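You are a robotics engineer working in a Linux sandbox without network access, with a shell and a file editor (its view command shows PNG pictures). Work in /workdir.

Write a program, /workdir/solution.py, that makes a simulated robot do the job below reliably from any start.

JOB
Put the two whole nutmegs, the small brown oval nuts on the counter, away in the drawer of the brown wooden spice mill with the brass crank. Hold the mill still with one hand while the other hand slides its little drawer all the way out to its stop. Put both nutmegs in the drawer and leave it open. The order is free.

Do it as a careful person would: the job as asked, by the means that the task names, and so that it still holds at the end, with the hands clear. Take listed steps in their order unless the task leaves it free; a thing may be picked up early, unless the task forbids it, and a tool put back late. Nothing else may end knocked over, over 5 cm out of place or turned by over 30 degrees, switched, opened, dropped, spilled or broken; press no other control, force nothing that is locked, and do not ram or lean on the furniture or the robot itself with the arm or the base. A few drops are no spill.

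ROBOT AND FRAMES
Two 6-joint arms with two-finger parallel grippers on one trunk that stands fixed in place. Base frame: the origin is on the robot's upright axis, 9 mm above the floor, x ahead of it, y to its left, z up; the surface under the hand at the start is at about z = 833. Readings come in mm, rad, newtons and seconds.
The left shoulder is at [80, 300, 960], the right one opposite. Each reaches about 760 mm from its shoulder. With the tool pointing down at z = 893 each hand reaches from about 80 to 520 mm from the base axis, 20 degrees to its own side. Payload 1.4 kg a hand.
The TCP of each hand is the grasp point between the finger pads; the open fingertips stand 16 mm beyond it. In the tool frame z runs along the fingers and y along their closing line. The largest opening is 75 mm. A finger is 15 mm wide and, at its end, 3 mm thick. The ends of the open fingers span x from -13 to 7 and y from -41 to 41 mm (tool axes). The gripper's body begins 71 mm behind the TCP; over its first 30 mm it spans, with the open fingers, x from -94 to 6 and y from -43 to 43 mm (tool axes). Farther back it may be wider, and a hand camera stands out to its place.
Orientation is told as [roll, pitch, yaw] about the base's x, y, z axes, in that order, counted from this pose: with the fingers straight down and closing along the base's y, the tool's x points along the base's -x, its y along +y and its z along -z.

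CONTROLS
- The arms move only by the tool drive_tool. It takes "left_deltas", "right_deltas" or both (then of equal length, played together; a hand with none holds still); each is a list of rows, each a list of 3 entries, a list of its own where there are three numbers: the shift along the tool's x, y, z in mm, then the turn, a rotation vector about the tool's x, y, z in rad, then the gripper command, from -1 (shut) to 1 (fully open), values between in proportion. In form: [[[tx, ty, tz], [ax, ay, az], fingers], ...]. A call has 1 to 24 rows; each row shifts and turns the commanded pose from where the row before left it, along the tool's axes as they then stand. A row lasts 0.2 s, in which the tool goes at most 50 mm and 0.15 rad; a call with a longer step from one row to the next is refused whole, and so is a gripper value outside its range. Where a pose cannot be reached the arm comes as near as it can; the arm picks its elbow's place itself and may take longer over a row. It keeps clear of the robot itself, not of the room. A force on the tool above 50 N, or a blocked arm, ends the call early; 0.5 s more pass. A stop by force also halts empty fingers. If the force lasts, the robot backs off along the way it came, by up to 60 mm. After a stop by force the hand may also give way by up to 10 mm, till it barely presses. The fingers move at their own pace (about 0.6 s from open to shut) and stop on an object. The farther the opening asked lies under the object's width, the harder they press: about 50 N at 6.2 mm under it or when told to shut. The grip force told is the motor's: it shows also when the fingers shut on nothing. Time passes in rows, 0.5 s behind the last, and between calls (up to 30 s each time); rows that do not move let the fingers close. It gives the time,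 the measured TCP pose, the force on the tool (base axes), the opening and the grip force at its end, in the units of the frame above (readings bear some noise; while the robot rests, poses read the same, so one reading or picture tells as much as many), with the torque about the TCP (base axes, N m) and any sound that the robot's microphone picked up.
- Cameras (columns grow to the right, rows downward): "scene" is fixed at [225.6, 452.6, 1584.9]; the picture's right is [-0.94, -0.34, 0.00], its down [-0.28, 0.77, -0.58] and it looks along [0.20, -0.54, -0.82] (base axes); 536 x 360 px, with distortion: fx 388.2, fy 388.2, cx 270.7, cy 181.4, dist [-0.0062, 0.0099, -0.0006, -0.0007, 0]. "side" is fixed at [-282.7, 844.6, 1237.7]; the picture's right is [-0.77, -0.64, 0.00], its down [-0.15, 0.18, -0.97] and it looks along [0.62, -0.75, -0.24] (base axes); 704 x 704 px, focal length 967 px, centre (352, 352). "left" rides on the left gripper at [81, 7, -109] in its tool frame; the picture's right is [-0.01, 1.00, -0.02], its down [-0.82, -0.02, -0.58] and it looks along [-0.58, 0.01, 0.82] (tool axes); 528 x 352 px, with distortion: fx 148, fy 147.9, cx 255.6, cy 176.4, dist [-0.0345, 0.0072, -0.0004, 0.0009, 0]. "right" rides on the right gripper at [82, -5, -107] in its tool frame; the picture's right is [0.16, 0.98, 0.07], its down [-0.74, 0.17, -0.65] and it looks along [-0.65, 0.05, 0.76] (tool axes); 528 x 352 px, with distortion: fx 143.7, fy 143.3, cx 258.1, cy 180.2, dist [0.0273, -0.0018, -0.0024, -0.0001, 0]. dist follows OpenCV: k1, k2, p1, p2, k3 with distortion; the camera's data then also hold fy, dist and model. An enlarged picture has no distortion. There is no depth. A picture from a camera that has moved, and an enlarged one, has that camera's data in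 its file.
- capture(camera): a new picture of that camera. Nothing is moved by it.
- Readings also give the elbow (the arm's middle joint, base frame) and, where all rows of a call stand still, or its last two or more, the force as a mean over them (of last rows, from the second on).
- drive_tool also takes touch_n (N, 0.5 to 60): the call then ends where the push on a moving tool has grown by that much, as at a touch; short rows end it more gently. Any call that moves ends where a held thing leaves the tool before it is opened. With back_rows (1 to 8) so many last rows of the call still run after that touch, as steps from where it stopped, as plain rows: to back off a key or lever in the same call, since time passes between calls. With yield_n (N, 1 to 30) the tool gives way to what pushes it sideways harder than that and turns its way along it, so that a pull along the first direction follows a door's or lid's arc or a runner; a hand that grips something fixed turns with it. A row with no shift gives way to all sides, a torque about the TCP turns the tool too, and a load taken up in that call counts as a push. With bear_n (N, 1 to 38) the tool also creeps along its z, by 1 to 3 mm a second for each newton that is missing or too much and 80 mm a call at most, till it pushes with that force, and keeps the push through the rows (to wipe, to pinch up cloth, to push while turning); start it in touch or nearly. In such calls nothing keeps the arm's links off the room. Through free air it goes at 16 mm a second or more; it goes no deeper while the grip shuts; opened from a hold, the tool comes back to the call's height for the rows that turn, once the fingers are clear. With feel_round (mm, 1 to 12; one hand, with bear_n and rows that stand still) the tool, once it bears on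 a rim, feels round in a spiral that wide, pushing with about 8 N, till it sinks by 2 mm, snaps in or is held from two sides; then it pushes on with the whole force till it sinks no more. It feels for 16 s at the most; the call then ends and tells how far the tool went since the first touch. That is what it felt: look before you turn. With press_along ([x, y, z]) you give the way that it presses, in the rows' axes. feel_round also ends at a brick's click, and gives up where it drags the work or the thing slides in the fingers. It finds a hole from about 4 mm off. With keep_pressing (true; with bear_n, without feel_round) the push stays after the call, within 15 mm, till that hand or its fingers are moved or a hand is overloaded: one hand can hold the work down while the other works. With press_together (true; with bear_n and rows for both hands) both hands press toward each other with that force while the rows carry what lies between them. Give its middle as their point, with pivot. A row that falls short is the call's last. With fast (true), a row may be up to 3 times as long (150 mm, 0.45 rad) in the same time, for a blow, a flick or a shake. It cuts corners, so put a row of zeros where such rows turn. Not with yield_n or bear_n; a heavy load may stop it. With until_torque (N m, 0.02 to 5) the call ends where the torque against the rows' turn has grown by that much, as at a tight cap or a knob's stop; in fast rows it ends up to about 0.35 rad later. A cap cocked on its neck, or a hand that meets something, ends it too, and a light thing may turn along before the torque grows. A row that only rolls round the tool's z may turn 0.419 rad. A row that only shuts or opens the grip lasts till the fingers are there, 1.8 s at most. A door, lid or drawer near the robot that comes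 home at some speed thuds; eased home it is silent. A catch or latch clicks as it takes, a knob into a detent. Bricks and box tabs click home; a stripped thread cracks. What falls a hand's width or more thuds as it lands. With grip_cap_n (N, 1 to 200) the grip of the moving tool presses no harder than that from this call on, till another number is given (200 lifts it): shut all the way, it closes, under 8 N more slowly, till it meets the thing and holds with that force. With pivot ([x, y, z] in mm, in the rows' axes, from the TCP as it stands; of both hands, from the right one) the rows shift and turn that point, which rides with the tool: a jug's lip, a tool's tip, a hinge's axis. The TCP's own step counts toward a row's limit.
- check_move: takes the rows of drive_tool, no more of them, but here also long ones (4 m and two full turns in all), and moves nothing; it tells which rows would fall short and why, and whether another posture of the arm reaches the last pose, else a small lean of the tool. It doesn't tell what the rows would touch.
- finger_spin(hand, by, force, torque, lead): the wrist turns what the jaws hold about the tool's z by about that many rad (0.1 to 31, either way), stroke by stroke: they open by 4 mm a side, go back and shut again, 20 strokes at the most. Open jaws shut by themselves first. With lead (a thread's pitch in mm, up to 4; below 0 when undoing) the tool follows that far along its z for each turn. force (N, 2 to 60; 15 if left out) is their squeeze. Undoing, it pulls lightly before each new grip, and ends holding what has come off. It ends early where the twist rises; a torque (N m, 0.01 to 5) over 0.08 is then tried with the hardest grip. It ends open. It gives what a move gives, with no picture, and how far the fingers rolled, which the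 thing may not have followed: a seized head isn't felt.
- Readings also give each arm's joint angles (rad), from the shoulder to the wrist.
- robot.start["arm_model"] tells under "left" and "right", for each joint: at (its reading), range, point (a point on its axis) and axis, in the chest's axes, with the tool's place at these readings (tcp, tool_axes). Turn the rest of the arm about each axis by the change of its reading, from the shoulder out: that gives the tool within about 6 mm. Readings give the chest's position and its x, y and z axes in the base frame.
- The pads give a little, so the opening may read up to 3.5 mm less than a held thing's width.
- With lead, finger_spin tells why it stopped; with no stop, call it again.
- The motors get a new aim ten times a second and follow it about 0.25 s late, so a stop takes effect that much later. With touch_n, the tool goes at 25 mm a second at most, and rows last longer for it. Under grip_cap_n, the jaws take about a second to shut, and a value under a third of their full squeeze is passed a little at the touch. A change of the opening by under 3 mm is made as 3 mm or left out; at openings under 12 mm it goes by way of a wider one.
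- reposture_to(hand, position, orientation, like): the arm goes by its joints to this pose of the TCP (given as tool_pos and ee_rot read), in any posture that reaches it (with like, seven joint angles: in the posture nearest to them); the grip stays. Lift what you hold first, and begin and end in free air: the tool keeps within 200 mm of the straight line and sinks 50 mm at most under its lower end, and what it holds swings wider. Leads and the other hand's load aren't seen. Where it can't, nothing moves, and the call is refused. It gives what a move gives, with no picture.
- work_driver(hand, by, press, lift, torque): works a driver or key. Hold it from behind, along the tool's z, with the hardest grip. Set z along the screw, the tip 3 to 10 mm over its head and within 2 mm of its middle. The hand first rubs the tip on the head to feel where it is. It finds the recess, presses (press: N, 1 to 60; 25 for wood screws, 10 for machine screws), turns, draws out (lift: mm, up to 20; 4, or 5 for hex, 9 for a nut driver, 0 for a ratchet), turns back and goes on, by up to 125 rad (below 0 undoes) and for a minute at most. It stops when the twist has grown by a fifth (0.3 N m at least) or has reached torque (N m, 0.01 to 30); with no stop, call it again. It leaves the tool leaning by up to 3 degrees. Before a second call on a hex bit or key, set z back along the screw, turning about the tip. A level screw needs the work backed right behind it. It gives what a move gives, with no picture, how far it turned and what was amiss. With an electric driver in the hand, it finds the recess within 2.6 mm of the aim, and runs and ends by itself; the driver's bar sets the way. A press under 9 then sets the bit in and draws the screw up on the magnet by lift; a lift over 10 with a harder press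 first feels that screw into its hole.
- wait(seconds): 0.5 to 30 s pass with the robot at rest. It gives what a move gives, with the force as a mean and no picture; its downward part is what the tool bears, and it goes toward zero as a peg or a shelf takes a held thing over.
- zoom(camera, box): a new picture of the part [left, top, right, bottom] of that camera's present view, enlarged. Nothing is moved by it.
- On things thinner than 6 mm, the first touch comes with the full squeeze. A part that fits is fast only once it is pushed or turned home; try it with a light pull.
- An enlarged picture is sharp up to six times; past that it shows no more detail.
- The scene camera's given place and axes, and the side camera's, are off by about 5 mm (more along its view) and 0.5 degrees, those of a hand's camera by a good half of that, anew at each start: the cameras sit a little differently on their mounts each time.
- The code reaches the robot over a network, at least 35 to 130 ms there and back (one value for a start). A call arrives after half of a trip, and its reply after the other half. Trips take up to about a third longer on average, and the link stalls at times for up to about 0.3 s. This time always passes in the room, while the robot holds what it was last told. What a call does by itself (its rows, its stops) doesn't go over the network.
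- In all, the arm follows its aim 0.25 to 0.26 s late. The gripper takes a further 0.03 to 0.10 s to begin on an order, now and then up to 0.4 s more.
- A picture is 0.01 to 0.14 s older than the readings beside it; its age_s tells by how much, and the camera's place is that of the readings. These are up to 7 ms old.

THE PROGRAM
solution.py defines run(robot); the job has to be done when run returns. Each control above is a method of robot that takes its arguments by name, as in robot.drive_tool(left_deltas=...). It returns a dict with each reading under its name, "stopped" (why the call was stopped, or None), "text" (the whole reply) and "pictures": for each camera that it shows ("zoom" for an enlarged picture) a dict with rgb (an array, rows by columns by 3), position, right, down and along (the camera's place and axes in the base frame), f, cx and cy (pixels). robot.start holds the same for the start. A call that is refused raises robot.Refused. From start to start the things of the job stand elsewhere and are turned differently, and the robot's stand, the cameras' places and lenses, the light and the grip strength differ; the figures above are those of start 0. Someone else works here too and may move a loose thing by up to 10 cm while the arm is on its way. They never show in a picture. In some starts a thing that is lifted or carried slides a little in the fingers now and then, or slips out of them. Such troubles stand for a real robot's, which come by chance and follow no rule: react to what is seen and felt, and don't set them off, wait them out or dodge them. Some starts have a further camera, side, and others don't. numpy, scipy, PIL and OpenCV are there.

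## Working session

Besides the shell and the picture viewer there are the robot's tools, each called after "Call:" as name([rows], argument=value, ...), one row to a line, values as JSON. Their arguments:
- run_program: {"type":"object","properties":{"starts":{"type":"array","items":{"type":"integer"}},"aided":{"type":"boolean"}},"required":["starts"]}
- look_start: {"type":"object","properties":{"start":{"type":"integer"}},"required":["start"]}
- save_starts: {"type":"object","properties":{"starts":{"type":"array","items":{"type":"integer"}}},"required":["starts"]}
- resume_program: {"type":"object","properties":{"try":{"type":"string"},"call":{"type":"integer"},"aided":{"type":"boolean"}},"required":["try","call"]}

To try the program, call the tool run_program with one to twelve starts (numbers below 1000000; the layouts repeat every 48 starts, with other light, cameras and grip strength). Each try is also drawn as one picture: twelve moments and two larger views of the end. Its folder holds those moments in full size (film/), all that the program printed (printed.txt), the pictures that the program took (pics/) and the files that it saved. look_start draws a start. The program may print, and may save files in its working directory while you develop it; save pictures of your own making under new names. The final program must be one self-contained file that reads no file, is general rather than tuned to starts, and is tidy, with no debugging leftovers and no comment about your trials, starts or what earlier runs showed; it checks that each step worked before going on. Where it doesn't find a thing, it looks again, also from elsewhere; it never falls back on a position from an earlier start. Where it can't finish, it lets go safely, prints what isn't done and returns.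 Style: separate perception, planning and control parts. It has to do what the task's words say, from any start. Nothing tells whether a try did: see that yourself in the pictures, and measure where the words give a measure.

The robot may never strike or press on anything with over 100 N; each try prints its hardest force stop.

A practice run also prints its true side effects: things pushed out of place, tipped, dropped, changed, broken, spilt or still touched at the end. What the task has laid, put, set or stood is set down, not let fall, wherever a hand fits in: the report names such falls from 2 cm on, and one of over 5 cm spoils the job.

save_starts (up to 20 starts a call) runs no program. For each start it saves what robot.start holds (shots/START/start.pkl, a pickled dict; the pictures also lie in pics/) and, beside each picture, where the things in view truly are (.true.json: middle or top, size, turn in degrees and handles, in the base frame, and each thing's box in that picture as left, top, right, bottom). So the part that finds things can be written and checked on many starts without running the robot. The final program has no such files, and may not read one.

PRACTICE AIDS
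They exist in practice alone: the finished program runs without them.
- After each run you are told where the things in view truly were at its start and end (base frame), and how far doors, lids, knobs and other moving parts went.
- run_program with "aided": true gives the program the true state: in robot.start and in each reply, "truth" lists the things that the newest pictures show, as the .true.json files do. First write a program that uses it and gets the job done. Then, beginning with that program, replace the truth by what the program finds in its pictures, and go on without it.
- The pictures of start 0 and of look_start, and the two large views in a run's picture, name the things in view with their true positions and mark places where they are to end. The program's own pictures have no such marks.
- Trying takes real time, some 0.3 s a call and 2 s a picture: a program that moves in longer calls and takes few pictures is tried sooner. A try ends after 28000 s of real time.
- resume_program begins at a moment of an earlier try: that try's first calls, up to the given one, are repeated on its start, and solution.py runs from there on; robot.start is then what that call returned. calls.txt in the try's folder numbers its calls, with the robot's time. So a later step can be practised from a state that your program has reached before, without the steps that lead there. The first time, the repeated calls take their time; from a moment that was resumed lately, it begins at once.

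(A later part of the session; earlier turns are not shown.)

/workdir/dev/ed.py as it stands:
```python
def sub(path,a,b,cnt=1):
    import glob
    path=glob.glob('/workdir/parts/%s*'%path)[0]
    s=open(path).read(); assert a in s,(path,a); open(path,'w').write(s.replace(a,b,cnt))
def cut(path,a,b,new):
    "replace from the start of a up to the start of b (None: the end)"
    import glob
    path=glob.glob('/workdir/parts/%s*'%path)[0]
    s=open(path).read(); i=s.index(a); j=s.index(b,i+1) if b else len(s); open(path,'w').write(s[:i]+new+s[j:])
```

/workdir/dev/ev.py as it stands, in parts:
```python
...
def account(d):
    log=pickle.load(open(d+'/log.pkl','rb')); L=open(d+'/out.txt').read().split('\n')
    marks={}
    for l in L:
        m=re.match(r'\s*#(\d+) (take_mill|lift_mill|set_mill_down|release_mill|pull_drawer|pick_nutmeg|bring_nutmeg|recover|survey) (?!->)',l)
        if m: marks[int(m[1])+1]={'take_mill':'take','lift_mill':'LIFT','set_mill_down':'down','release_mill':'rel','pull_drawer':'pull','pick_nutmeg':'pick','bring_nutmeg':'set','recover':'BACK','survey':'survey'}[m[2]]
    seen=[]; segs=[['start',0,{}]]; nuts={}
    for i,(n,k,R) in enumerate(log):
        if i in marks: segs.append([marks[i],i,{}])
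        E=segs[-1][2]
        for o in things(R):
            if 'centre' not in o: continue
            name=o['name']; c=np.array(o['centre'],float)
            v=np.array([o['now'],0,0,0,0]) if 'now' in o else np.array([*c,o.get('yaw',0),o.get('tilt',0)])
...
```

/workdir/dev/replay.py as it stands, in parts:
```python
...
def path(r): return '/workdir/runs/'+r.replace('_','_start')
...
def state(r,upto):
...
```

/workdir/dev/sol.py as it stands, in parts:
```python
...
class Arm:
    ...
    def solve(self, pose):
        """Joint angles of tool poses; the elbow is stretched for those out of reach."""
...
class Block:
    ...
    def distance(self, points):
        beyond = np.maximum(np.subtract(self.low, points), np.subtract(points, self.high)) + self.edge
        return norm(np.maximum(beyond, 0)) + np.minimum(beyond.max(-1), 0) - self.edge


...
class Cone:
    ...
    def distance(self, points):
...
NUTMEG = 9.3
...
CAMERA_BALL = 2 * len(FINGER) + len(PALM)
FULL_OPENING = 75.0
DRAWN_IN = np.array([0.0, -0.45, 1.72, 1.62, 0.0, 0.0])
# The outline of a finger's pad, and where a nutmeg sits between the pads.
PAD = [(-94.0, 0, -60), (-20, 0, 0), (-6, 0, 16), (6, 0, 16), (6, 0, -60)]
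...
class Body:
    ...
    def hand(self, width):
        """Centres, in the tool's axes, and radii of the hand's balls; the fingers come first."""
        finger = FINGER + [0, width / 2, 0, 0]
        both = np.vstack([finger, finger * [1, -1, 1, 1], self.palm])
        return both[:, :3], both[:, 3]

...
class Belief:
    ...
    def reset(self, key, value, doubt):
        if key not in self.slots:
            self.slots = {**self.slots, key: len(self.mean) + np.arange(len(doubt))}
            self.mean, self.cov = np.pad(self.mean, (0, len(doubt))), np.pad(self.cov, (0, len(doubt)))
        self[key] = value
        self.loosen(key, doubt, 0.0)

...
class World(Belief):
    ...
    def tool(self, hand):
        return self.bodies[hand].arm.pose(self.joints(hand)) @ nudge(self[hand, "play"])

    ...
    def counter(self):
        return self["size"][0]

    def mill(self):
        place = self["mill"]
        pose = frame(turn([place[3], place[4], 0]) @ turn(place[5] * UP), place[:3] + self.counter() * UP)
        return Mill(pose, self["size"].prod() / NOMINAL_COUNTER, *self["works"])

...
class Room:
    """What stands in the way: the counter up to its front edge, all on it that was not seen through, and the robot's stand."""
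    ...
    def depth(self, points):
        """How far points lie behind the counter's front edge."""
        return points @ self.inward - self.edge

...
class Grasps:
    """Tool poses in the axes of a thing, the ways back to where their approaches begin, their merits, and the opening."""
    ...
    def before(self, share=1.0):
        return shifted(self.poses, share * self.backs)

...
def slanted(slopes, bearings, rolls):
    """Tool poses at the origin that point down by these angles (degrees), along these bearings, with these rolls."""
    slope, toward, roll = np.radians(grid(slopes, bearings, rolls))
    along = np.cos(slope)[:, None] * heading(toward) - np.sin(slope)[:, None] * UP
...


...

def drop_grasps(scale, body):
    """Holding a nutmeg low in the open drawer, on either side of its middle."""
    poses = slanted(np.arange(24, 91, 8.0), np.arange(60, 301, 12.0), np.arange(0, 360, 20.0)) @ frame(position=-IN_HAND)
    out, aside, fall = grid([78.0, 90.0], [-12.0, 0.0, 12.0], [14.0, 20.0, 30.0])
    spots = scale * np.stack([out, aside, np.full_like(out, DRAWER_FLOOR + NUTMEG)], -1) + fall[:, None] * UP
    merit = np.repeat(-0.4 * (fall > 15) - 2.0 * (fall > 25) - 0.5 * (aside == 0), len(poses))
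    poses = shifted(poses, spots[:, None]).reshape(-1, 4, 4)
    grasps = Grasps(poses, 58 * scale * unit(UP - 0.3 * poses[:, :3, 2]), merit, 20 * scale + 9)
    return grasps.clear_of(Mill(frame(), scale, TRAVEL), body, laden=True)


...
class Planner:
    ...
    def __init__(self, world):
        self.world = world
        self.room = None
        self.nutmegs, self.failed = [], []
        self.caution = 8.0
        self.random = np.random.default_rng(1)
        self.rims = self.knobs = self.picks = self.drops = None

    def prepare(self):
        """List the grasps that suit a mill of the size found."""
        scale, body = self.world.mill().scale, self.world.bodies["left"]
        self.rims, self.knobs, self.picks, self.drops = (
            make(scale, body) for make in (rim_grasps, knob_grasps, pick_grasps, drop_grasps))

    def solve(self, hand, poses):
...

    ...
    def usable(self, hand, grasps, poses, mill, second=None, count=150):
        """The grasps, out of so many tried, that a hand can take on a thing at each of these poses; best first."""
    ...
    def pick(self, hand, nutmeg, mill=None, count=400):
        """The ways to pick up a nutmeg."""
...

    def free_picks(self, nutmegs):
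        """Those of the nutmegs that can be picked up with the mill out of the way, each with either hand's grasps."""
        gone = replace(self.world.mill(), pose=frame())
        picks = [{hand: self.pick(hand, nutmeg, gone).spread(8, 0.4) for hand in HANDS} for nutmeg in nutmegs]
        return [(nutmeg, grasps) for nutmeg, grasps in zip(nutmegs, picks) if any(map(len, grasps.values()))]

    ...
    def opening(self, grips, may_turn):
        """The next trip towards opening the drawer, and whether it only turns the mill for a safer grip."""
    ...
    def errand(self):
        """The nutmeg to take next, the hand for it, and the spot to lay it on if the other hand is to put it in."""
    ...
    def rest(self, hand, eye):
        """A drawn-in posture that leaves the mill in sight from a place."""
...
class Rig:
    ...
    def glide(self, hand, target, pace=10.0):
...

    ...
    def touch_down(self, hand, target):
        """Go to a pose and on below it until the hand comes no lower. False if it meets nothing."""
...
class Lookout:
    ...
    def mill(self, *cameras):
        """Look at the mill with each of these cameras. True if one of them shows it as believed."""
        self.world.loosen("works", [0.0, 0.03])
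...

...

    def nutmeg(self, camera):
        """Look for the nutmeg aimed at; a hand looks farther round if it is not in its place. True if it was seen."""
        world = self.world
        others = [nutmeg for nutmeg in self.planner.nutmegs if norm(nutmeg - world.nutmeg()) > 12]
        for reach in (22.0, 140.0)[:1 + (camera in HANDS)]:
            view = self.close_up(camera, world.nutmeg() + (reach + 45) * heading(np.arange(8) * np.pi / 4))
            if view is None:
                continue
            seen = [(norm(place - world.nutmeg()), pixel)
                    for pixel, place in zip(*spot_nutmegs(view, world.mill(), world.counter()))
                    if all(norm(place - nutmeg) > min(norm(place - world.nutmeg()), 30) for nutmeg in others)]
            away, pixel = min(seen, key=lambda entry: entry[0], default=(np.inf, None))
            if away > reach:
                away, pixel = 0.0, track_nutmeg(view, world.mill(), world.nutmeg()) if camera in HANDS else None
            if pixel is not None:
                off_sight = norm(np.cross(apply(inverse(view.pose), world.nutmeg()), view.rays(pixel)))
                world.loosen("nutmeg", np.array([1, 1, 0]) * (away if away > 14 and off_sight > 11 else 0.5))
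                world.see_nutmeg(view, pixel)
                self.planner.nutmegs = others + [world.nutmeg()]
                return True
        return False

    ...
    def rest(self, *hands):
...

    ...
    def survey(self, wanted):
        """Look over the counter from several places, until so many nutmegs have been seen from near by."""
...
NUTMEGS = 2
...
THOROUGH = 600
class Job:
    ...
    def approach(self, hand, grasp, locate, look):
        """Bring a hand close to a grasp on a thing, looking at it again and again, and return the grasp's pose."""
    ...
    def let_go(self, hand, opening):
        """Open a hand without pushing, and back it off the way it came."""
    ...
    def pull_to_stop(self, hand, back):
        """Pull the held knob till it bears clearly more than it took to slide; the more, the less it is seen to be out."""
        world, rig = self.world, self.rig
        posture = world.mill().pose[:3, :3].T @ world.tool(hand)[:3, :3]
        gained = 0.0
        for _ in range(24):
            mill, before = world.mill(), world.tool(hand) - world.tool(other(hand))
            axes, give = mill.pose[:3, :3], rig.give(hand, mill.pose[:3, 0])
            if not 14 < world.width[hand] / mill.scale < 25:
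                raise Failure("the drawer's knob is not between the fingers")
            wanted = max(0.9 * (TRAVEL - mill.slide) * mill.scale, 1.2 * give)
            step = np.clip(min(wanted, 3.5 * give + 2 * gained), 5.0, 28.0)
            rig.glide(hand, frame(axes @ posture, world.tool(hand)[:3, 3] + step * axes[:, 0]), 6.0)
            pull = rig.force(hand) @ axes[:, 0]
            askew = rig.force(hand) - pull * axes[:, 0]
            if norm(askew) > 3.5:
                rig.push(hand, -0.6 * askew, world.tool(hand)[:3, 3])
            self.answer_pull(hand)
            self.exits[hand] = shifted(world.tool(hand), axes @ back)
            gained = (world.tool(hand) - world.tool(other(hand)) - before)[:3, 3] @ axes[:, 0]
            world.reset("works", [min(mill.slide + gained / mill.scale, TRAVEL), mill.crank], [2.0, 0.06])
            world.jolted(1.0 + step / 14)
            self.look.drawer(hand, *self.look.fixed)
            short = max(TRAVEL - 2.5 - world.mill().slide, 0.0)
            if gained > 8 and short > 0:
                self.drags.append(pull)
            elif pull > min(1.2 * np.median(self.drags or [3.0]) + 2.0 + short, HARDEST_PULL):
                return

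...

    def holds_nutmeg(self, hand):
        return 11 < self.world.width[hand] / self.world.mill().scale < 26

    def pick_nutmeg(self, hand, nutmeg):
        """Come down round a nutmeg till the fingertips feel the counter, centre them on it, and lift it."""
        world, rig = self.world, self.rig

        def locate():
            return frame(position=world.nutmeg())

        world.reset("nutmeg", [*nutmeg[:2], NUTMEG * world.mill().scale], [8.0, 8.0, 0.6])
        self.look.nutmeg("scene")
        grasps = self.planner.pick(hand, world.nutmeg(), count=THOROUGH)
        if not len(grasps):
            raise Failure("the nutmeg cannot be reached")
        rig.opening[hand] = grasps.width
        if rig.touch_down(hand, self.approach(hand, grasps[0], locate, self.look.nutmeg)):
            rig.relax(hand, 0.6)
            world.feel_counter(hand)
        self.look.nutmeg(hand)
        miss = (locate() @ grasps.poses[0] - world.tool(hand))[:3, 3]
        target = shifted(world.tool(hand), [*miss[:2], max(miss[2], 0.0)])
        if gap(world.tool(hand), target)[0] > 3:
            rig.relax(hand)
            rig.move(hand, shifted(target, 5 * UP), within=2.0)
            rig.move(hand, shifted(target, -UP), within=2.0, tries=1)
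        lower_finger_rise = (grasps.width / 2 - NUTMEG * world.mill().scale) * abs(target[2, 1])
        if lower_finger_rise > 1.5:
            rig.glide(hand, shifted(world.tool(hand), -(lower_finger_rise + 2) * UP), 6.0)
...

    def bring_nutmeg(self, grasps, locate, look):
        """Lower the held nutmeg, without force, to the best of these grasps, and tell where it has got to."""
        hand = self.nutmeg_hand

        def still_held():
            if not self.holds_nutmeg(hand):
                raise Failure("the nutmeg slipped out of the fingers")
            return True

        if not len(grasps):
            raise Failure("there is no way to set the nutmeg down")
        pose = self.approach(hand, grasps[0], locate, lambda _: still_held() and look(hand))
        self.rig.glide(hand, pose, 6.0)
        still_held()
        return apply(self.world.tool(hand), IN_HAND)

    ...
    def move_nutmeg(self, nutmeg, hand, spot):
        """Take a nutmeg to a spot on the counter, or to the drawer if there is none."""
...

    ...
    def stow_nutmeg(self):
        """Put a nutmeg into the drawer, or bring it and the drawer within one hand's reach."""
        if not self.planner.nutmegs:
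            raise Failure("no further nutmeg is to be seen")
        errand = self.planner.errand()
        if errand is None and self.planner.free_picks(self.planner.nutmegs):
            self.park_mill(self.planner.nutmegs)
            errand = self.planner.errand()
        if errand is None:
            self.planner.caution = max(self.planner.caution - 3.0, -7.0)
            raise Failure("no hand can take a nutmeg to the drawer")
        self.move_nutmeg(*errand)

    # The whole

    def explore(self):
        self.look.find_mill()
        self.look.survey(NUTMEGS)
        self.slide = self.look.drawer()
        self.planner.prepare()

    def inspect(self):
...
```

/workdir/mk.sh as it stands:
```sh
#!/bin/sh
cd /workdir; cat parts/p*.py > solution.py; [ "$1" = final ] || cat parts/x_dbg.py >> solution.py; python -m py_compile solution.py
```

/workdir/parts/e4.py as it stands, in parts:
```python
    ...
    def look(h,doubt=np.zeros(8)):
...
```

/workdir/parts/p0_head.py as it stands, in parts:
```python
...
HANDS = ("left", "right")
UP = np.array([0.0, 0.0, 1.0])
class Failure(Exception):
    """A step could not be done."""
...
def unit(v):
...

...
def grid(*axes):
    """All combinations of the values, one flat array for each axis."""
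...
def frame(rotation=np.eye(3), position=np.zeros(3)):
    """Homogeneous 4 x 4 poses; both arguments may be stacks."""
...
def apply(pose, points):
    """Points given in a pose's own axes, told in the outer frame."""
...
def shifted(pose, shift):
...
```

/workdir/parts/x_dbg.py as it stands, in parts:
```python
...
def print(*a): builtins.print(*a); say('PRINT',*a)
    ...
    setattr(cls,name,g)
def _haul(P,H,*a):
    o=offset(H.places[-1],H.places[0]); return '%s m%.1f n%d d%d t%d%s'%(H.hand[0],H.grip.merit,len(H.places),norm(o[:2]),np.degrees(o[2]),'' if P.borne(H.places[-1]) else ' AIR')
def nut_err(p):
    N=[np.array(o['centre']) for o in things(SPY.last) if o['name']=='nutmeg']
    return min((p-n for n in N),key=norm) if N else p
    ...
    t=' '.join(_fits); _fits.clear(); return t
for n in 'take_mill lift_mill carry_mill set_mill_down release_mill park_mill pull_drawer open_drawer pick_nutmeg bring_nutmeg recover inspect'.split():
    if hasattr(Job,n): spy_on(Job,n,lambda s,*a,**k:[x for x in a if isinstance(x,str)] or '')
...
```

```bash
cd /workdir && python - <<'E'
import sys; sys.path.insert(0,'dev')
from ed import *
sub('p6','def drop_grasps(scale, body):','''def roll_grasps(scale, body):
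    """Laying the back of the lower finger on a nutmeg whose middle is at the origin, the farther over it the better."""
    poses, width = slanted(np.arange(8, 27, 2.0), np.arange(0, 360, 4.0), [-90, 90]), 50.0
    overlap, below = grid(np.arange(8.0, 27, 3), -np.sign(poses[:, 2, 1]))
    touching = np.stack([-0.15 * overlap, below * (width / 2 + 2.5 + 0.17 * overlap), FINGERTIP - overlap], -1)
    poses = shifted(np.tile(poses, (len(overlap) // len(poses), 1, 1)) @ frame(position=-touching), NUTMEG * scale * UP)
    centres, radii = body.hand(width)
    spare = (apply(poses, centres)[..., 2] + NUTMEG * scale - radii).min(1)
    return Grasps(poses, 22 * UP - 40 * poses[:, :3, 2], overlap / 10, width)[spare > 10]


def drop_grasps(scale, body):''')
sub('p2','FULL_OPENING = 75.0\n','FULL_OPENING = 75.0\nFINGERTIP = 16.0\n')
sub('p7','self.rims = self.knobs = self.picks = self.drops = None','self.rims = self.knobs = self.picks = self.rolls = self.drops = None')
sub('p7','''        self.rims, self.knobs, self.picks, self.drops = (
            make(scale, body) for make in (rim_grasps, knob_grasps, pick_grasps, drop_grasps))''','''        self.rims, self.knobs, self.picks, self.rolls, self.drops = (
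            make(scale, body) for make in (rim_grasps, knob_grasps, pick_grasps, roll_grasps, drop_grasps))''')
sub('p7','    def free_picks(self, nutmegs):','''    def rolling(self):
        """A nutmeg that can be rolled nearer, with the hand and the touch for it; None if there is none."""
        touches = [(nutmeg, hand, self.usable(hand, self.rolls, [frame(position=nutmeg)], self.world.mill()))
                   for nutmeg in self.nutmegs for hand in HANDS if self.room.depth(nutmeg) > 110]
        touches = [(nutmeg, hand, grasps[0]) for nutmeg, hand, grasps in touches if len(grasps)
                   and self.world.mill().distance(nutmeg + grasps[:1].before(2)[:, :3, 3])[0] > 110]
        return max(touches, key=lambda touch: touch[2].merit, default=None)

    def free_picks(self, nutmegs):''')
cut('p9b','''        world, rig = self.world, self.rig

        def locate():
            return frame(position=world.nutmeg())
''','        grasps = self.planner.pick(hand, world.nutmeg(), count=THOROUGH)','''        world, rig = self.world, self.rig
        self.look.aim_at(nutmeg)
''')
sub('p9b','self.approach(hand, grasps[0], locate, self.look.nutmeg)','self.approach(hand, grasps[0], self.nutmeg_pose, self.look.nutmeg)')
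sub('p9b','miss = (locate() @ grasps.poses[0]','miss = (self.nutmeg_pose() @ grasps.poses[0]')
sub('p9b','    def holds_nutmeg(self, hand):','''    def nutmeg_pose(self):
        return frame(position=self.world.nutmeg())

    def holds_nutmeg(self, hand):''')
sub('p9b','    def bring_nutmeg(self','''    def roll_nutmeg(self, nutmeg, hand, touch):
        """Lay a finger lightly on a nutmeg that lies too far off to be gripped, and draw it nearer."""
        world, rig = self.world, self.rig
        self.look.aim_at(nutmeg)
        rig.opening[hand] = touch.width
        rig.touch_down(hand, self.approach(hand, touch, self.nutmeg_pose, self.look.nutmeg))
        along = unit(world.tool(hand)[:3, 2] * [1, 1, 0])
        overlap = (apply(world.tool(hand), FINGERTIP * UP) - world.nutmeg()) @ along
        rig.glide(hand, shifted(world.tool(hand), -2 * overlap * along - 3 * UP), 5.0)
        self.exits[hand] = shifted(world.tool(hand), 40 * UP)
        self.let_go(hand, touch.width)
        self.look.rest(hand)
        self.look.survey(NUTMEGS - len(self.stowed))

    def bring_nutmeg(self''')
cut('p9b','''        if errand is None:
            self.planner.caution''','    # The whole','''        rolling = None if errand else self.planner.rolling()
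        if errand:
            self.move_nutmeg(*errand)
        elif rolling:
            self.roll_nutmeg(*rolling)
        else:
            self.planner.caution = max(self.planner.caution - 3.0, -7.0)
            raise Failure("no hand can take a nutmeg to the drawer")

''')
sub('p9a','    def nutmeg(self, camera):','''    def aim_at(self, nutmeg):
        """Make this nutmeg the one that is followed."""
        self.world.reset("nutmeg", [*nutmeg[:2], NUTMEG * self.world.mill().scale], [8.0, 8.0, 0.6])
        self.nutmeg("scene")

    def nutmeg(self, camera):''')
sub('x_dbg',"def _haul(P,H,*a):\n","def _haul(P,H,*a):\n    if H is None: return None\n    if isinstance(H,tuple): return _haul(P,H[0])+' TURN'*H[1]\n")
sub('x_dbg',"pick_nutmeg bring_nutmeg","pick_nutmeg roll_nutmeg bring_nutmeg")
s=open('dev/ev.py').read().replace("|pick_nutmeg|","|pick_nutmeg|roll_nutmeg|").replace("'pick_nutmeg':'pick',","'pick_nutmeg':'pick','roll_nutmeg':'ROLL',"); open('dev/ev.py','w').write(s)
E
grep -n "def grid" -A3 parts/p0_head.py; cat > /tmp/t5.py <<'E'
import sys; sys.path.insert(0,'/workdir/dev')
from replay import *
for r,n in (('018_135',158),('018_163',197),('018_173',145)):
    job=state(r,n)
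    from lib import *
    P,w=job.planner,job.world; P.caution=8.; t=time.time(); P.prepare(); P.room=Room(job.look.sights,job.look.first_mill,w.counter(),P.nutmegs)
    print(r,len(P.picks),len(P.rolls),'errand',P.errand(),[P.pick(h,P.nutmegs[0]).merit[:3] for h in HANDS]); R=P.rolling()
    if R: print(R[:2],R[2].merit,R[2].poses[:3].round(2),16+(R[2].poses[:3,3]@R[2].poses[:3,2]),P.solve(R[1],shifted(R[2].poses,R[0])))
E
python /tmp/t5.py; ./mk.sh
```

```text
48:def grid(*axes):
49-    """All combinations of the values, one flat array for each axis."""
50-    return [values.ravel() for values in np.meshgrid(*axes, indexing="ij")]
51-
018_135 14742 11520 errand None [array([], dtype=float64), array([], dtype=float64)]
(array([814.94, 237.24, 992.71]), 'left') 0.21605956095954015 [[ 0.14 -0.17  0.98  0.4 ]
 [-0.99 -0.02  0.14 -1.61]
 [-0.   -0.98 -0.17 40.51]] 9.138874294073961 [-0.07  1.18  0.34  0.23 -0.21 -1.61]
018_163 14958 11340 errand None [array([-21.76, -22.92, -23.23]), array([], dtype=float64)]
018_173 12834 10080 errand None [array([], dtype=float64), array([], dtype=float64)]
```

```bash
cd /workdir && wc -l parts/*.py && cat mk.sh
```

```text
    22 parts/e1.py
    52 parts/e2.py
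    75 parts/e3.py
    60 parts/e4.py
    26 parts/e5.py
    23 parts/e6.py
    31 parts/e7.py
   121 parts/p0_head.py
    85 parts/p1_kin.py
   168 parts/p2_shapes.py
   254 parts/p3_view.py
   280 parts/p4_world.py
   186 parts/p5_room.py
   185 parts/p6_path.py
   427 parts/p7_plan.py
   189 parts/p8_rig.py
   165 parts/p9a_look.py
   459 parts/p9b_job.py
    57 parts/x_ctl0.py
    81 parts/x_dbg.py
  2946 total
#!/bin/sh
cd /workdir; cat parts/p*.py > solution.py; [ "$1" = final ] || cat parts/x_dbg.py >> solution.py; python -m py_compile solution.py
```

```bash
cd /workdir && cat parts/p9b_job.py
```

```text
MILL_WEIGHT = 9.0
HOLDING_DOWN = 10.0
FOOTING = 3.0
HARDEST_PULL = 36.0
NEARLY_OUT = TRAVEL - 7.0
NUTMEGS = 2
TRIES = 7
THOROUGH = 600


class Job:
    """Does the next thing that is missing, checks it, and after a setback lets go, looks again and goes on."""

    def __init__(self, robot):
        self.rig = Rig(robot)
        self.world, self.planner = self.rig.world, self.rig.planner
        self.look = Lookout(self.rig)
        self.home = self.aim = self.grip = None
        self.exits, self.trail = {}, []
        self.mill_hand = self.nutmeg_hand = None
        self.slide, self.stop, self.answered = 0.0, TRAVEL, 0.0
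        self.drags, self.stowed = [], []
        self.openings, self.inspected = 0, False

    # Reaching for things and leaving them

    def approach(self, hand, grasp, locate, look):
        """Bring a hand close to a grasp on a thing, looking at it again and again, and return the grasp's pose."""
        self.aim, self.inspected = locate() @ grasp.poses, False
        self.rig.travel(hand, self.planner.solve(hand, locate() @ grasp.before()), hand == self.nutmeg_hand)
        for share in (1.0, 0.5, 0.0):
            if not look(hand) and share > 0:
                raise Failure(f"the {hand} hand does not see what it reaches for")
            if gap(locate() @ grasp.poses, self.aim)[0] > 25:
                raise Failure(f"what the {hand} hand reaches for is no longer where it was")
            self.exits[hand] = locate() @ grasp.before()
            if share > 0 and self.rig.move(hand, locate() @ grasp.before(share), within=1.0 + 3 * share ** 2) > 15:
                raise Failure(f"the {hand} hand was held up on its approach")
        return locate() @ grasp.poses

    def arrive(self, hand, pose):
        miss = self.rig.move(hand, pose, 7.0, tries=2)
        if miss > 6:
            raise Failure(f"the {hand} hand stays {miss:.0f} mm short of its aim")

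    def let_go(self, hand, opening):
        """Open a hand without pushing, and back it off the way it came."""
        for stages in range(int(self.answered / 4) + 1, 0, -1):
            self.rig.relax(hand, 1 / stages)
            if self.answered:
                self.answer_pull(hand)
        self.rig.fingers(hand, opening)
        self.back_off(hand)
        self.answer_pull(hand)

    def back_off(self, hand):
        if hand in self.exits:
            self.rig.move(hand, self.exits.pop(hand), within=6.0, tries=1)

    # The mill

    def mill_grips(self):
        """The grips on the mill to choose from: the one that a hand has, or all that each hand can take."""
        if self.mill_hand:
            pose = inverse(self.world.mill().pose) @ self.world.tool(self.mill_hand)
            return {self.mill_hand: replace(self.grip, poses=pose, merit=np.zeros(()))[None]}
        return self.planner.grips()

    def holds_mill(self):
        return 2 < self.world.width[self.mill_hand] < 12

    def take_mill(self, haul):
        """Grip the mill by its hopper, unless it is held already, and carry it as planned."""
        hand = haul.hand
        if not self.mill_hand:
            self.rig.opening[hand] = haul.grip.width
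            self.arrive(hand, self.approach(hand, haul.grip, lambda: self.world.mill().pose, self.look.mill))
            self.home = place_of(self.world.mill().pose) if self.home is None else self.home
            self.mill_hand, self.grip = hand, haul.grip
            self.rig.fingers(hand, 0.0, grip_cap_n=200)
            self.world.jolted(2.5)
            if not self.holds_mill():
                raise Failure("the hopper's wall is not between the fingers")
            self.look.mill(hand)
        if len(haul.places) > 1:
            self.carry_mill(haul.places)

    def place_mill(self, pose, within):
        """Move the carried mill straight to a pose."""
        hand = self.mill_hand
        miss = self.rig.move(hand, pose @ inverse(self.world.mill().pose) @ self.world.tool(hand), 6.0, within)
        if not self.holds_mill():
            raise Failure("the mill slipped out of the fingers")
        return miss

    def lift_mill(self, lift):
        hand, mill = self.mill_hand, self.world.mill()
        if not self.world.carrier:
            if self.rig.load[hand].any():
                self.rig.relax(hand)
            self.world.lifted(hand)
            self.trail = []
            self.rig.push(hand, MILL_WEIGHT * mill.scale ** 3 * UP, mill.world([0, 0, 60]))
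        for _ in range(2):
            self.place_mill(self.planner.pose_at(place_of(mill.pose), lift), 5.0)
            self.world.jolted(3.5)
            self.look.mill(hand, *self.look.fixed)

    def carry_mill(self, places):
        """Lift the mill, take it through these places, and set it down if the counter is under the last."""
        hand, line = self.mill_hand, fill_in(places, PLACE_LEVERS, 5.0)
        lift = LIFT if self.planner.borne(line).all() else HIGH_LIFT
        self.lift_mill(lift)
        for stretch in np.array_split(line, len(line) // 14 + 1):
            poses = self.planner.pose_at(stretch, lift)
            self.trail += list(stretch)
            self.rig.trace(hand, poses @ inverse(self.world.mill().pose) @ self.world.tool(hand), 10.0)
            if self.place_mill(poses[-1], 6.0) > 30:
                raise Failure("the mill was held up on its way")
        self.look.mill(hand, *self.look.fixed)
        if self.planner.borne(places[-1]):
            self.set_mill_down(places[-1])

    def set_mill_down(self, place):
        for lift in (10.0, 0.0):
            self.place_mill(self.planner.pose_at(place, lift), 3.0)
        for share in (0.5, 1.0, 1.0):
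            self.rig.relax(self.mill_hand, share)
        self.world.landed(5.0)
        self.look.mill(self.mill_hand, *self.look.fixed)

    def release_mill(self):
        hand, self.mill_hand = self.mill_hand, None
        self.exits[hand] = shifted(self.world.tool(hand), self.world.mill().pose[:3, :3] @ self.grip.backs)
        self.let_go(hand, self.grip.width)
        self.world.jolted(3.0)
        self.look.mill(hand)
        self.look.rest(hand)

    def park_mill(self, nutmegs=()):
        """Bring the mill to where these nutmegs can be put in, or home if there are none, and let go of it."""
        home = place_of(self.world.mill().pose) if self.home is None else self.home
        haul = self.planner.parking(self.mill_grips(), home, nutmegs)
        if haul is None:
            if not self.world.carrier:
                raise Failure("no way was found to set the mill down where it is wanted")
            way = np.array([place_of(self.world.mill().pose)] * 2 + self.trail[::-1])
            way[:, 2] = np.unwrap(way[:, 2])
            haul = Haul(self.mill_hand, self.grip, list(way))
        self.take_mill(haul)
        self.release_mill()

    def leave_mill(self):
        """Let go of the mill; if it was carried off, set it down where it is needed next."""
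        if self.world.carrier or not self.mill_at_home():
            self.park_mill(self.planner.nutmegs if self.drawer_open() else ())
        else:
            self.release_mill()

    def mill_at_home(self):
        away = offset(place_of(self.world.mill().pose), self.home) if self.home is not None else np.zeros(3)
        return norm(away[:2]) < 40 and abs(away[2]) < np.radians(22)

    # The drawer

    def drawer_pose(self):
        mill = self.world.mill()
        return mill.pose @ frame(position=[mill.slide * mill.scale, 0, 0])

    def drawer_open(self):
        """Whether the drawer is at its stop; between the two nutmegs a little less will do."""
        return self.slide > self.stop - (5.0 if len(self.stowed) == 1 else 1.8)

    def answer_pull(self, hand):
        """Let the holding hand push against the pull of this one, so that the mill stays where it is."""
        outward = self.world.mill().pose[:3, 0]
        borne = 0.0 if self.world.carrier else FOOTING
        pull = max(self.rig.force(hand) @ outward - borne, 0.0) if hand in self.exits else 0.0
        if abs(pull - self.answered) > 1.2 or pull == 0 < self.answered:
            self.rig.push(other(hand), (self.answered - pull) * outward, self.world.mill().world(KNOB))
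            self.answered = pull

    def pull_to_stop(self, hand, back):
        """Pull the held knob till it bears clearly more than it took to slide; the more, the less it is seen to be out."""
        world, rig = self.world, self.rig
        posture = world.mill().pose[:3, :3].T @ world.tool(hand)[:3, :3]
        gained = 0.0
        for _ in range(24):
            mill, before = world.mill(), world.tool(hand) - world.tool(other(hand))
            axes, give = mill.pose[:3, :3], rig.give(hand, mill.pose[:3, 0])
            if not 14 < world.width[hand] / mill.scale < 25:
                raise Failure("the drawer's knob is not between the fingers")
            wanted = max(0.9 * (TRAVEL - mill.slide) * mill.scale, 1.2 * give)
            step = np.clip(min(wanted, 3.5 * give + 2 * gained), 5.0, 28.0)
            rig.glide(hand, frame(axes @ posture, world.tool(hand)[:3, 3] + step * axes[:, 0]), 6.0)
            pull = rig.force(hand) @ axes[:, 0]
            askew = rig.force(hand) - pull * axes[:, 0]
            if norm(askew) > 3.5:
                rig.push(hand, -0.6 * askew, world.tool(hand)[:3, 3])
            self.answer_pull(hand)
            self.exits[hand] = shifted(world.tool(hand), axes @ back)
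            gained = (world.tool(hand) - world.tool(other(hand)) - before)[:3, 3] @ axes[:, 0]
            world.reset("works", [min(mill.slide + gained / mill.scale, TRAVEL), mill.crank], [2.0, 0.06])
            world.jolted(1.0 + step / 14)
            self.look.drawer(hand, *self.look.fixed)
            short = max(TRAVEL - 2.5 - world.mill().slide, 0.0)
            if gained > 8 and short > 0:
                self.drags.append(pull)
            elif pull > min(1.2 * np.median(self.drags or [3.0]) + 2.0 + short, HARDEST_PULL):
                return

    def pull_drawer(self, hand):
        """Hold the mill down, take the knob with this hand, pull the drawer out and let go of it."""
        world, rig = self.world, self.rig
        pulls = self.planner.pull(hand, world.mill(), world.balls(other(hand)), THOROUGH)
        if not len(pulls):
            raise Failure("the drawer's knob cannot be reached")
        if not world.carrier and not rig.load[self.mill_hand].any():
            rig.push(self.mill_hand, -HOLDING_DOWN * UP, world.tool(self.mill_hand)[:3, 3])
            world.jolted(2.0)
        rig.opening[hand] = pulls.width
        self.arrive(hand, self.approach(hand, pulls[0], self.drawer_pose, self.look.mill))
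        rig.fingers(hand, 0.0, grip_cap_n=200)
        self.pull_to_stop(hand, pulls.backs[0])
        self.let_go(hand, pulls.width)
        world.jolted(2.0)
        self.look.mill(hand)
        self.look.rest(hand)
        self.slide = self.look.drawer()
        self.stop = max(self.slide, NEARLY_OUT + 3.5)

    def open_drawer(self):
        self.openings += 1
        haul, only_turns = self.planner.opening(self.mill_grips(), self.openings % 2 and not self.mill_hand)
        errand = self.planner.clearing() if len(haul.places) == 1 and not self.mill_hand else None
        if errand:
            self.move_nutmeg(*errand)
            return
        self.take_mill(haul)
        if only_turns:
            self.release_mill()
            return
        puller = other(haul.hand)
        if not len(self.planner.pull(puller, self.world.mill(), self.world.balls(haul.hand), THOROUGH)):
            self.take_mill(self.planner.opening(self.mill_grips(), False)[0])
        self.pull_drawer(puller)
        if not self.drawer_open():
            raise Failure("the drawer is not out to its stop")

    # The nutmegs

    def nutmeg_pose(self):
        return frame(position=self.world.nutmeg())

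    def holds_nutmeg(self, hand):
        return 11 < self.world.width[hand] / self.world.mill().scale < 26

    def pick_nutmeg(self, hand, nutmeg):
        """Come down round a nutmeg till the fingertips feel the counter, centre them on it, and lift it."""
        world, rig = self.world, self.rig
        self.look.aim_at(nutmeg)
        grasps = self.planner.pick(hand, world.nutmeg(), count=THOROUGH)
        if not len(grasps):
            raise Failure("the nutmeg cannot be reached")
        rig.opening[hand] = grasps.width
        if rig.touch_down(hand, self.approach(hand, grasps[0], self.nutmeg_pose, self.look.nutmeg)):
            rig.relax(hand, 0.6)
            world.feel_counter(hand)
        self.look.nutmeg(hand)
        miss = (self.nutmeg_pose() @ grasps.poses[0] - world.tool(hand))[:3, 3]
        target = shifted(world.tool(hand), [*miss[:2], max(miss[2], 0.0)])
        if gap(world.tool(hand), target)[0] > 3:
            rig.relax(hand)
            rig.move(hand, shifted(target, 5 * UP), within=2.0)
            rig.move(hand, shifted(target, -UP), within=2.0, tries=1)
        lower_finger_rise = (grasps.width / 2 - NUTMEG * world.mill().scale) * abs(target[2, 1])
        if lower_finger_rise > 1.5:
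            rig.glide(hand, shifted(world.tool(hand), -(lower_finger_rise + 2) * UP), 6.0)
        rig.fingers(hand, 0.0, grip_cap_n=20)
        self.back_off(hand)
        if not self.holds_nutmeg(hand):
            raise Failure("the nutmeg is not between the fingers")
        self.nutmeg_hand = hand
        self.planner.nutmegs.pop()

    def roll_nutmeg(self, nutmeg, hand, touch):
        """Lay a finger lightly on a nutmeg that lies too far off to be gripped, and draw it nearer."""
        world, rig = self.world, self.rig
        self.look.aim_at(nutmeg)
        rig.opening[hand] = touch.width
        rig.touch_down(hand, self.approach(hand, touch, self.nutmeg_pose, self.look.nutmeg))
        along = unit(world.tool(hand)[:3, 2] * [1, 1, 0])
        overlap = (apply(world.tool(hand), FINGERTIP * UP) - world.nutmeg()) @ along
        rig.glide(hand, shifted(world.tool(hand), -2 * overlap * along - 3 * UP), 5.0)
        self.exits[hand] = shifted(world.tool(hand), 40 * UP)
        self.let_go(hand, touch.width)
        self.look.rest(hand)
        self.look.survey(NUTMEGS - len(self.stowed))

    def bring_nutmeg(self, grasps, locate, look):
        """Lower the held nutmeg, without force, to the best of these grasps, and tell where it has got to."""
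        hand = self.nutmeg_hand

        def still_held():
            if not self.holds_nutmeg(hand):
                raise Failure("the nutmeg slipped out of the fingers")
            return True

        if not len(grasps):
            raise Failure("there is no way to set the nutmeg down")
        pose = self.approach(hand, grasps[0], locate, lambda _: still_held() and look(hand))
        self.rig.glide(hand, pose, 6.0)
        still_held()
        return apply(self.world.tool(hand), IN_HAND)

    def release_nutmeg(self):
        hand, self.nutmeg_hand = self.nutmeg_hand, None
        self.let_go(hand, max(self.world.width[hand], 19 * self.world.mill().scale) + 9)

    def lay_nutmeg(self, spot=None):
        """Lay the held nutmeg on a spot of the counter, or on a free one near by."""
        hand = self.nutmeg_hand
        if spot is None:
            below = np.append(self.world.tool(hand)[:2, 3], self.world.nutmeg()[2])
            spot = self.planner.handover(below, [hand])[1]
        place = self.bring_nutmeg(self.planner.pick(hand, spot), lambda: frame(position=spot + UP), lambda _: True)
        self.release_nutmeg()
        self.planner.nutmegs.append(np.append(place[:2], spot[2]))
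        self.look.rest(hand)

    def put_nutmeg_in(self):
        hand = self.nutmeg_hand
        drops = self.planner.drop(hand, self.world.mill(), self.stowed, THOROUGH)
        place = self.bring_nutmeg(drops, lambda: self.world.mill().pose, self.look.mill)
        mill = self.world.mill()
        out, aside, height = mill.local(place)
        if not (58 < out < mill.slide + 38 and abs(aside) < 26 and height < 60):
            raise Failure("the nutmeg is not over the drawer")
        self.stowed.append(mill.scale * mill.local(place))
        self.release_nutmeg()
        self.look.rest(hand)
        self.slide = self.look.drawer()

    def move_nutmeg(self, nutmeg, hand, spot):
        """Take a nutmeg to a spot on the counter, or to the drawer if there is none."""
        self.pick_nutmeg(hand, nutmeg)
        if spot is None:
            self.put_nutmeg_in()
        else:
            self.lay_nutmeg(spot)

    def free_hand(self):
        """Put the held nutmeg into the drawer if that can be done, else back on the counter."""
        if self.drawer_open() and len(self.planner.drop(self.nutmeg_hand, self.world.mill())):
            self.put_nutmeg_in()
        else:
            self.lay_nutmeg()

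    def stow_nutmeg(self):
        """Put a nutmeg into the drawer, or bring it and the drawer within one hand's reach."""
        if not self.planner.nutmegs:
            raise Failure("no further nutmeg is to be seen")
        errand = self.planner.errand()
        if errand is None and self.planner.free_picks(self.planner.nutmegs):
            self.park_mill(self.planner.nutmegs)
            errand = self.planner.errand()
        rolling = None if errand else self.planner.rolling()
        if errand:
            self.move_nutmeg(*errand)
        elif rolling:
            self.roll_nutmeg(*rolling)
        else:
            self.planner.caution = max(self.planner.caution - 3.0, -7.0)
            raise Failure("no hand can take a nutmeg to the drawer")

    # The whole

    def explore(self):
        self.look.find_mill()
        self.look.survey(NUTMEGS)
        self.slide = self.look.drawer()
        self.planner.prepare()

    def inspect(self):
        """With the hands drawn in, see that the drawer is still out and that no nutmeg has landed beside it."""
        self.look.rest(*HANDS)
        self.look.refind_mill()
        self.slide = self.look.drawer()
        self.planner.nutmegs = self.look.strays()[:len(self.stowed)]
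        del self.stowed[len(self.stowed) - len(self.planner.nutmegs):]
        self.inspected = True

    def job_steps(self):
        """The aims in their order: whether each is reached, the step towards it, and what is wrong till then."""
        return [(self.planner.rims is not None, self.explore, "the mill and the nutmegs were not found"),
                (not self.nutmeg_hand, self.free_hand, "a nutmeg is still in a hand"),
                (self.drawer_open(), self.open_drawer, "the drawer is not out to its stop"),
                (not self.mill_hand, self.leave_mill, "the mill is still in a hand"),
                (len(self.stowed) == NUTMEGS, self.stow_nutmeg, f"only {len(self.stowed)} of the nutmegs went in"),
                (self.mill_at_home(), self.park_mill, "the mill is not back in its place"),
                (self.inspected, self.inspect, "the result was not checked")]

    def closing_steps(self):
        """The aims of leaving all things safe, whether or not the job is done."""
        return [(not self.nutmeg_hand, self.lay_nutmeg, ""), (not self.mill_hand, self.leave_mill, ""),
                (self.mill_at_home(), self.park_mill, "")]

    def recover(self, keep_mill):
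        """After a setback: see what the hands still hold, draw the free ones in, and look at everything again."""
        world = self.world
        self.rig.settle()
        self.planner.failed += [] if self.aim is None else [self.aim]
        self.aim = None
        if self.nutmeg_hand and not self.holds_nutmeg(self.nutmeg_hand):
            self.nutmeg_hand = None
        if world.carrier and not self.holds_mill():
            world.landed(20.0)
        for hand in set(self.exits) - {self.mill_hand}:
            opening = max(world.width[hand] + 10, self.rig.opening[hand])
            self.let_go(hand, 0.0 if hand == self.nutmeg_hand else min(opening, FULL_OPENING))
        found = self.look.refind_mill()
        self.look.rest(*(hand for hand in HANDS if hand not in (self.mill_hand, self.nutmeg_hand)))
        if self.mill_hand and not world.carrier and not (keep_mill and self.holds_mill()):
            self.release_mill()
        if not found and not self.look.refind_mill() and not self.mill_hand:
            self.look.rest(*HANDS)
            raise Failure("the spice mill is not to be seen")
        self.slide = self.look.drawer()
        if not self.mill_hand and not self.nutmeg_hand:
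            self.look.survey(NUTMEGS - len(self.stowed))

    def pursue(self, steps):
        """Take the first step whose aim is not reached, till there is none or one has gone wrong too often."""
        setbacks, unsettled = Counter(), False
        for _ in range(40):
            step = next((step for reached, step, _ in steps() if not reached), None)
            try:
                if unsettled:
                    self.recover(setbacks[step] % 2 == 1)
                    unsettled = False
                elif step is None or setbacks[step] >= TRIES:
                    return
                else:
                    step()
            except Failure as failure:
                print(f"Setback: {failure}.")
                setbacks[step] += 1
                unsettled = self.planner.rims is not None and setbacks[step] <= TRIES + 1


def run(robot):
    job = Job(robot)
    job.pursue(job.job_steps)
    job.pursue(job.closing_steps)
    for reached, _, complaint in job.job_steps():
        if not reached:
            print(f"Not done: {complaint}.")
```

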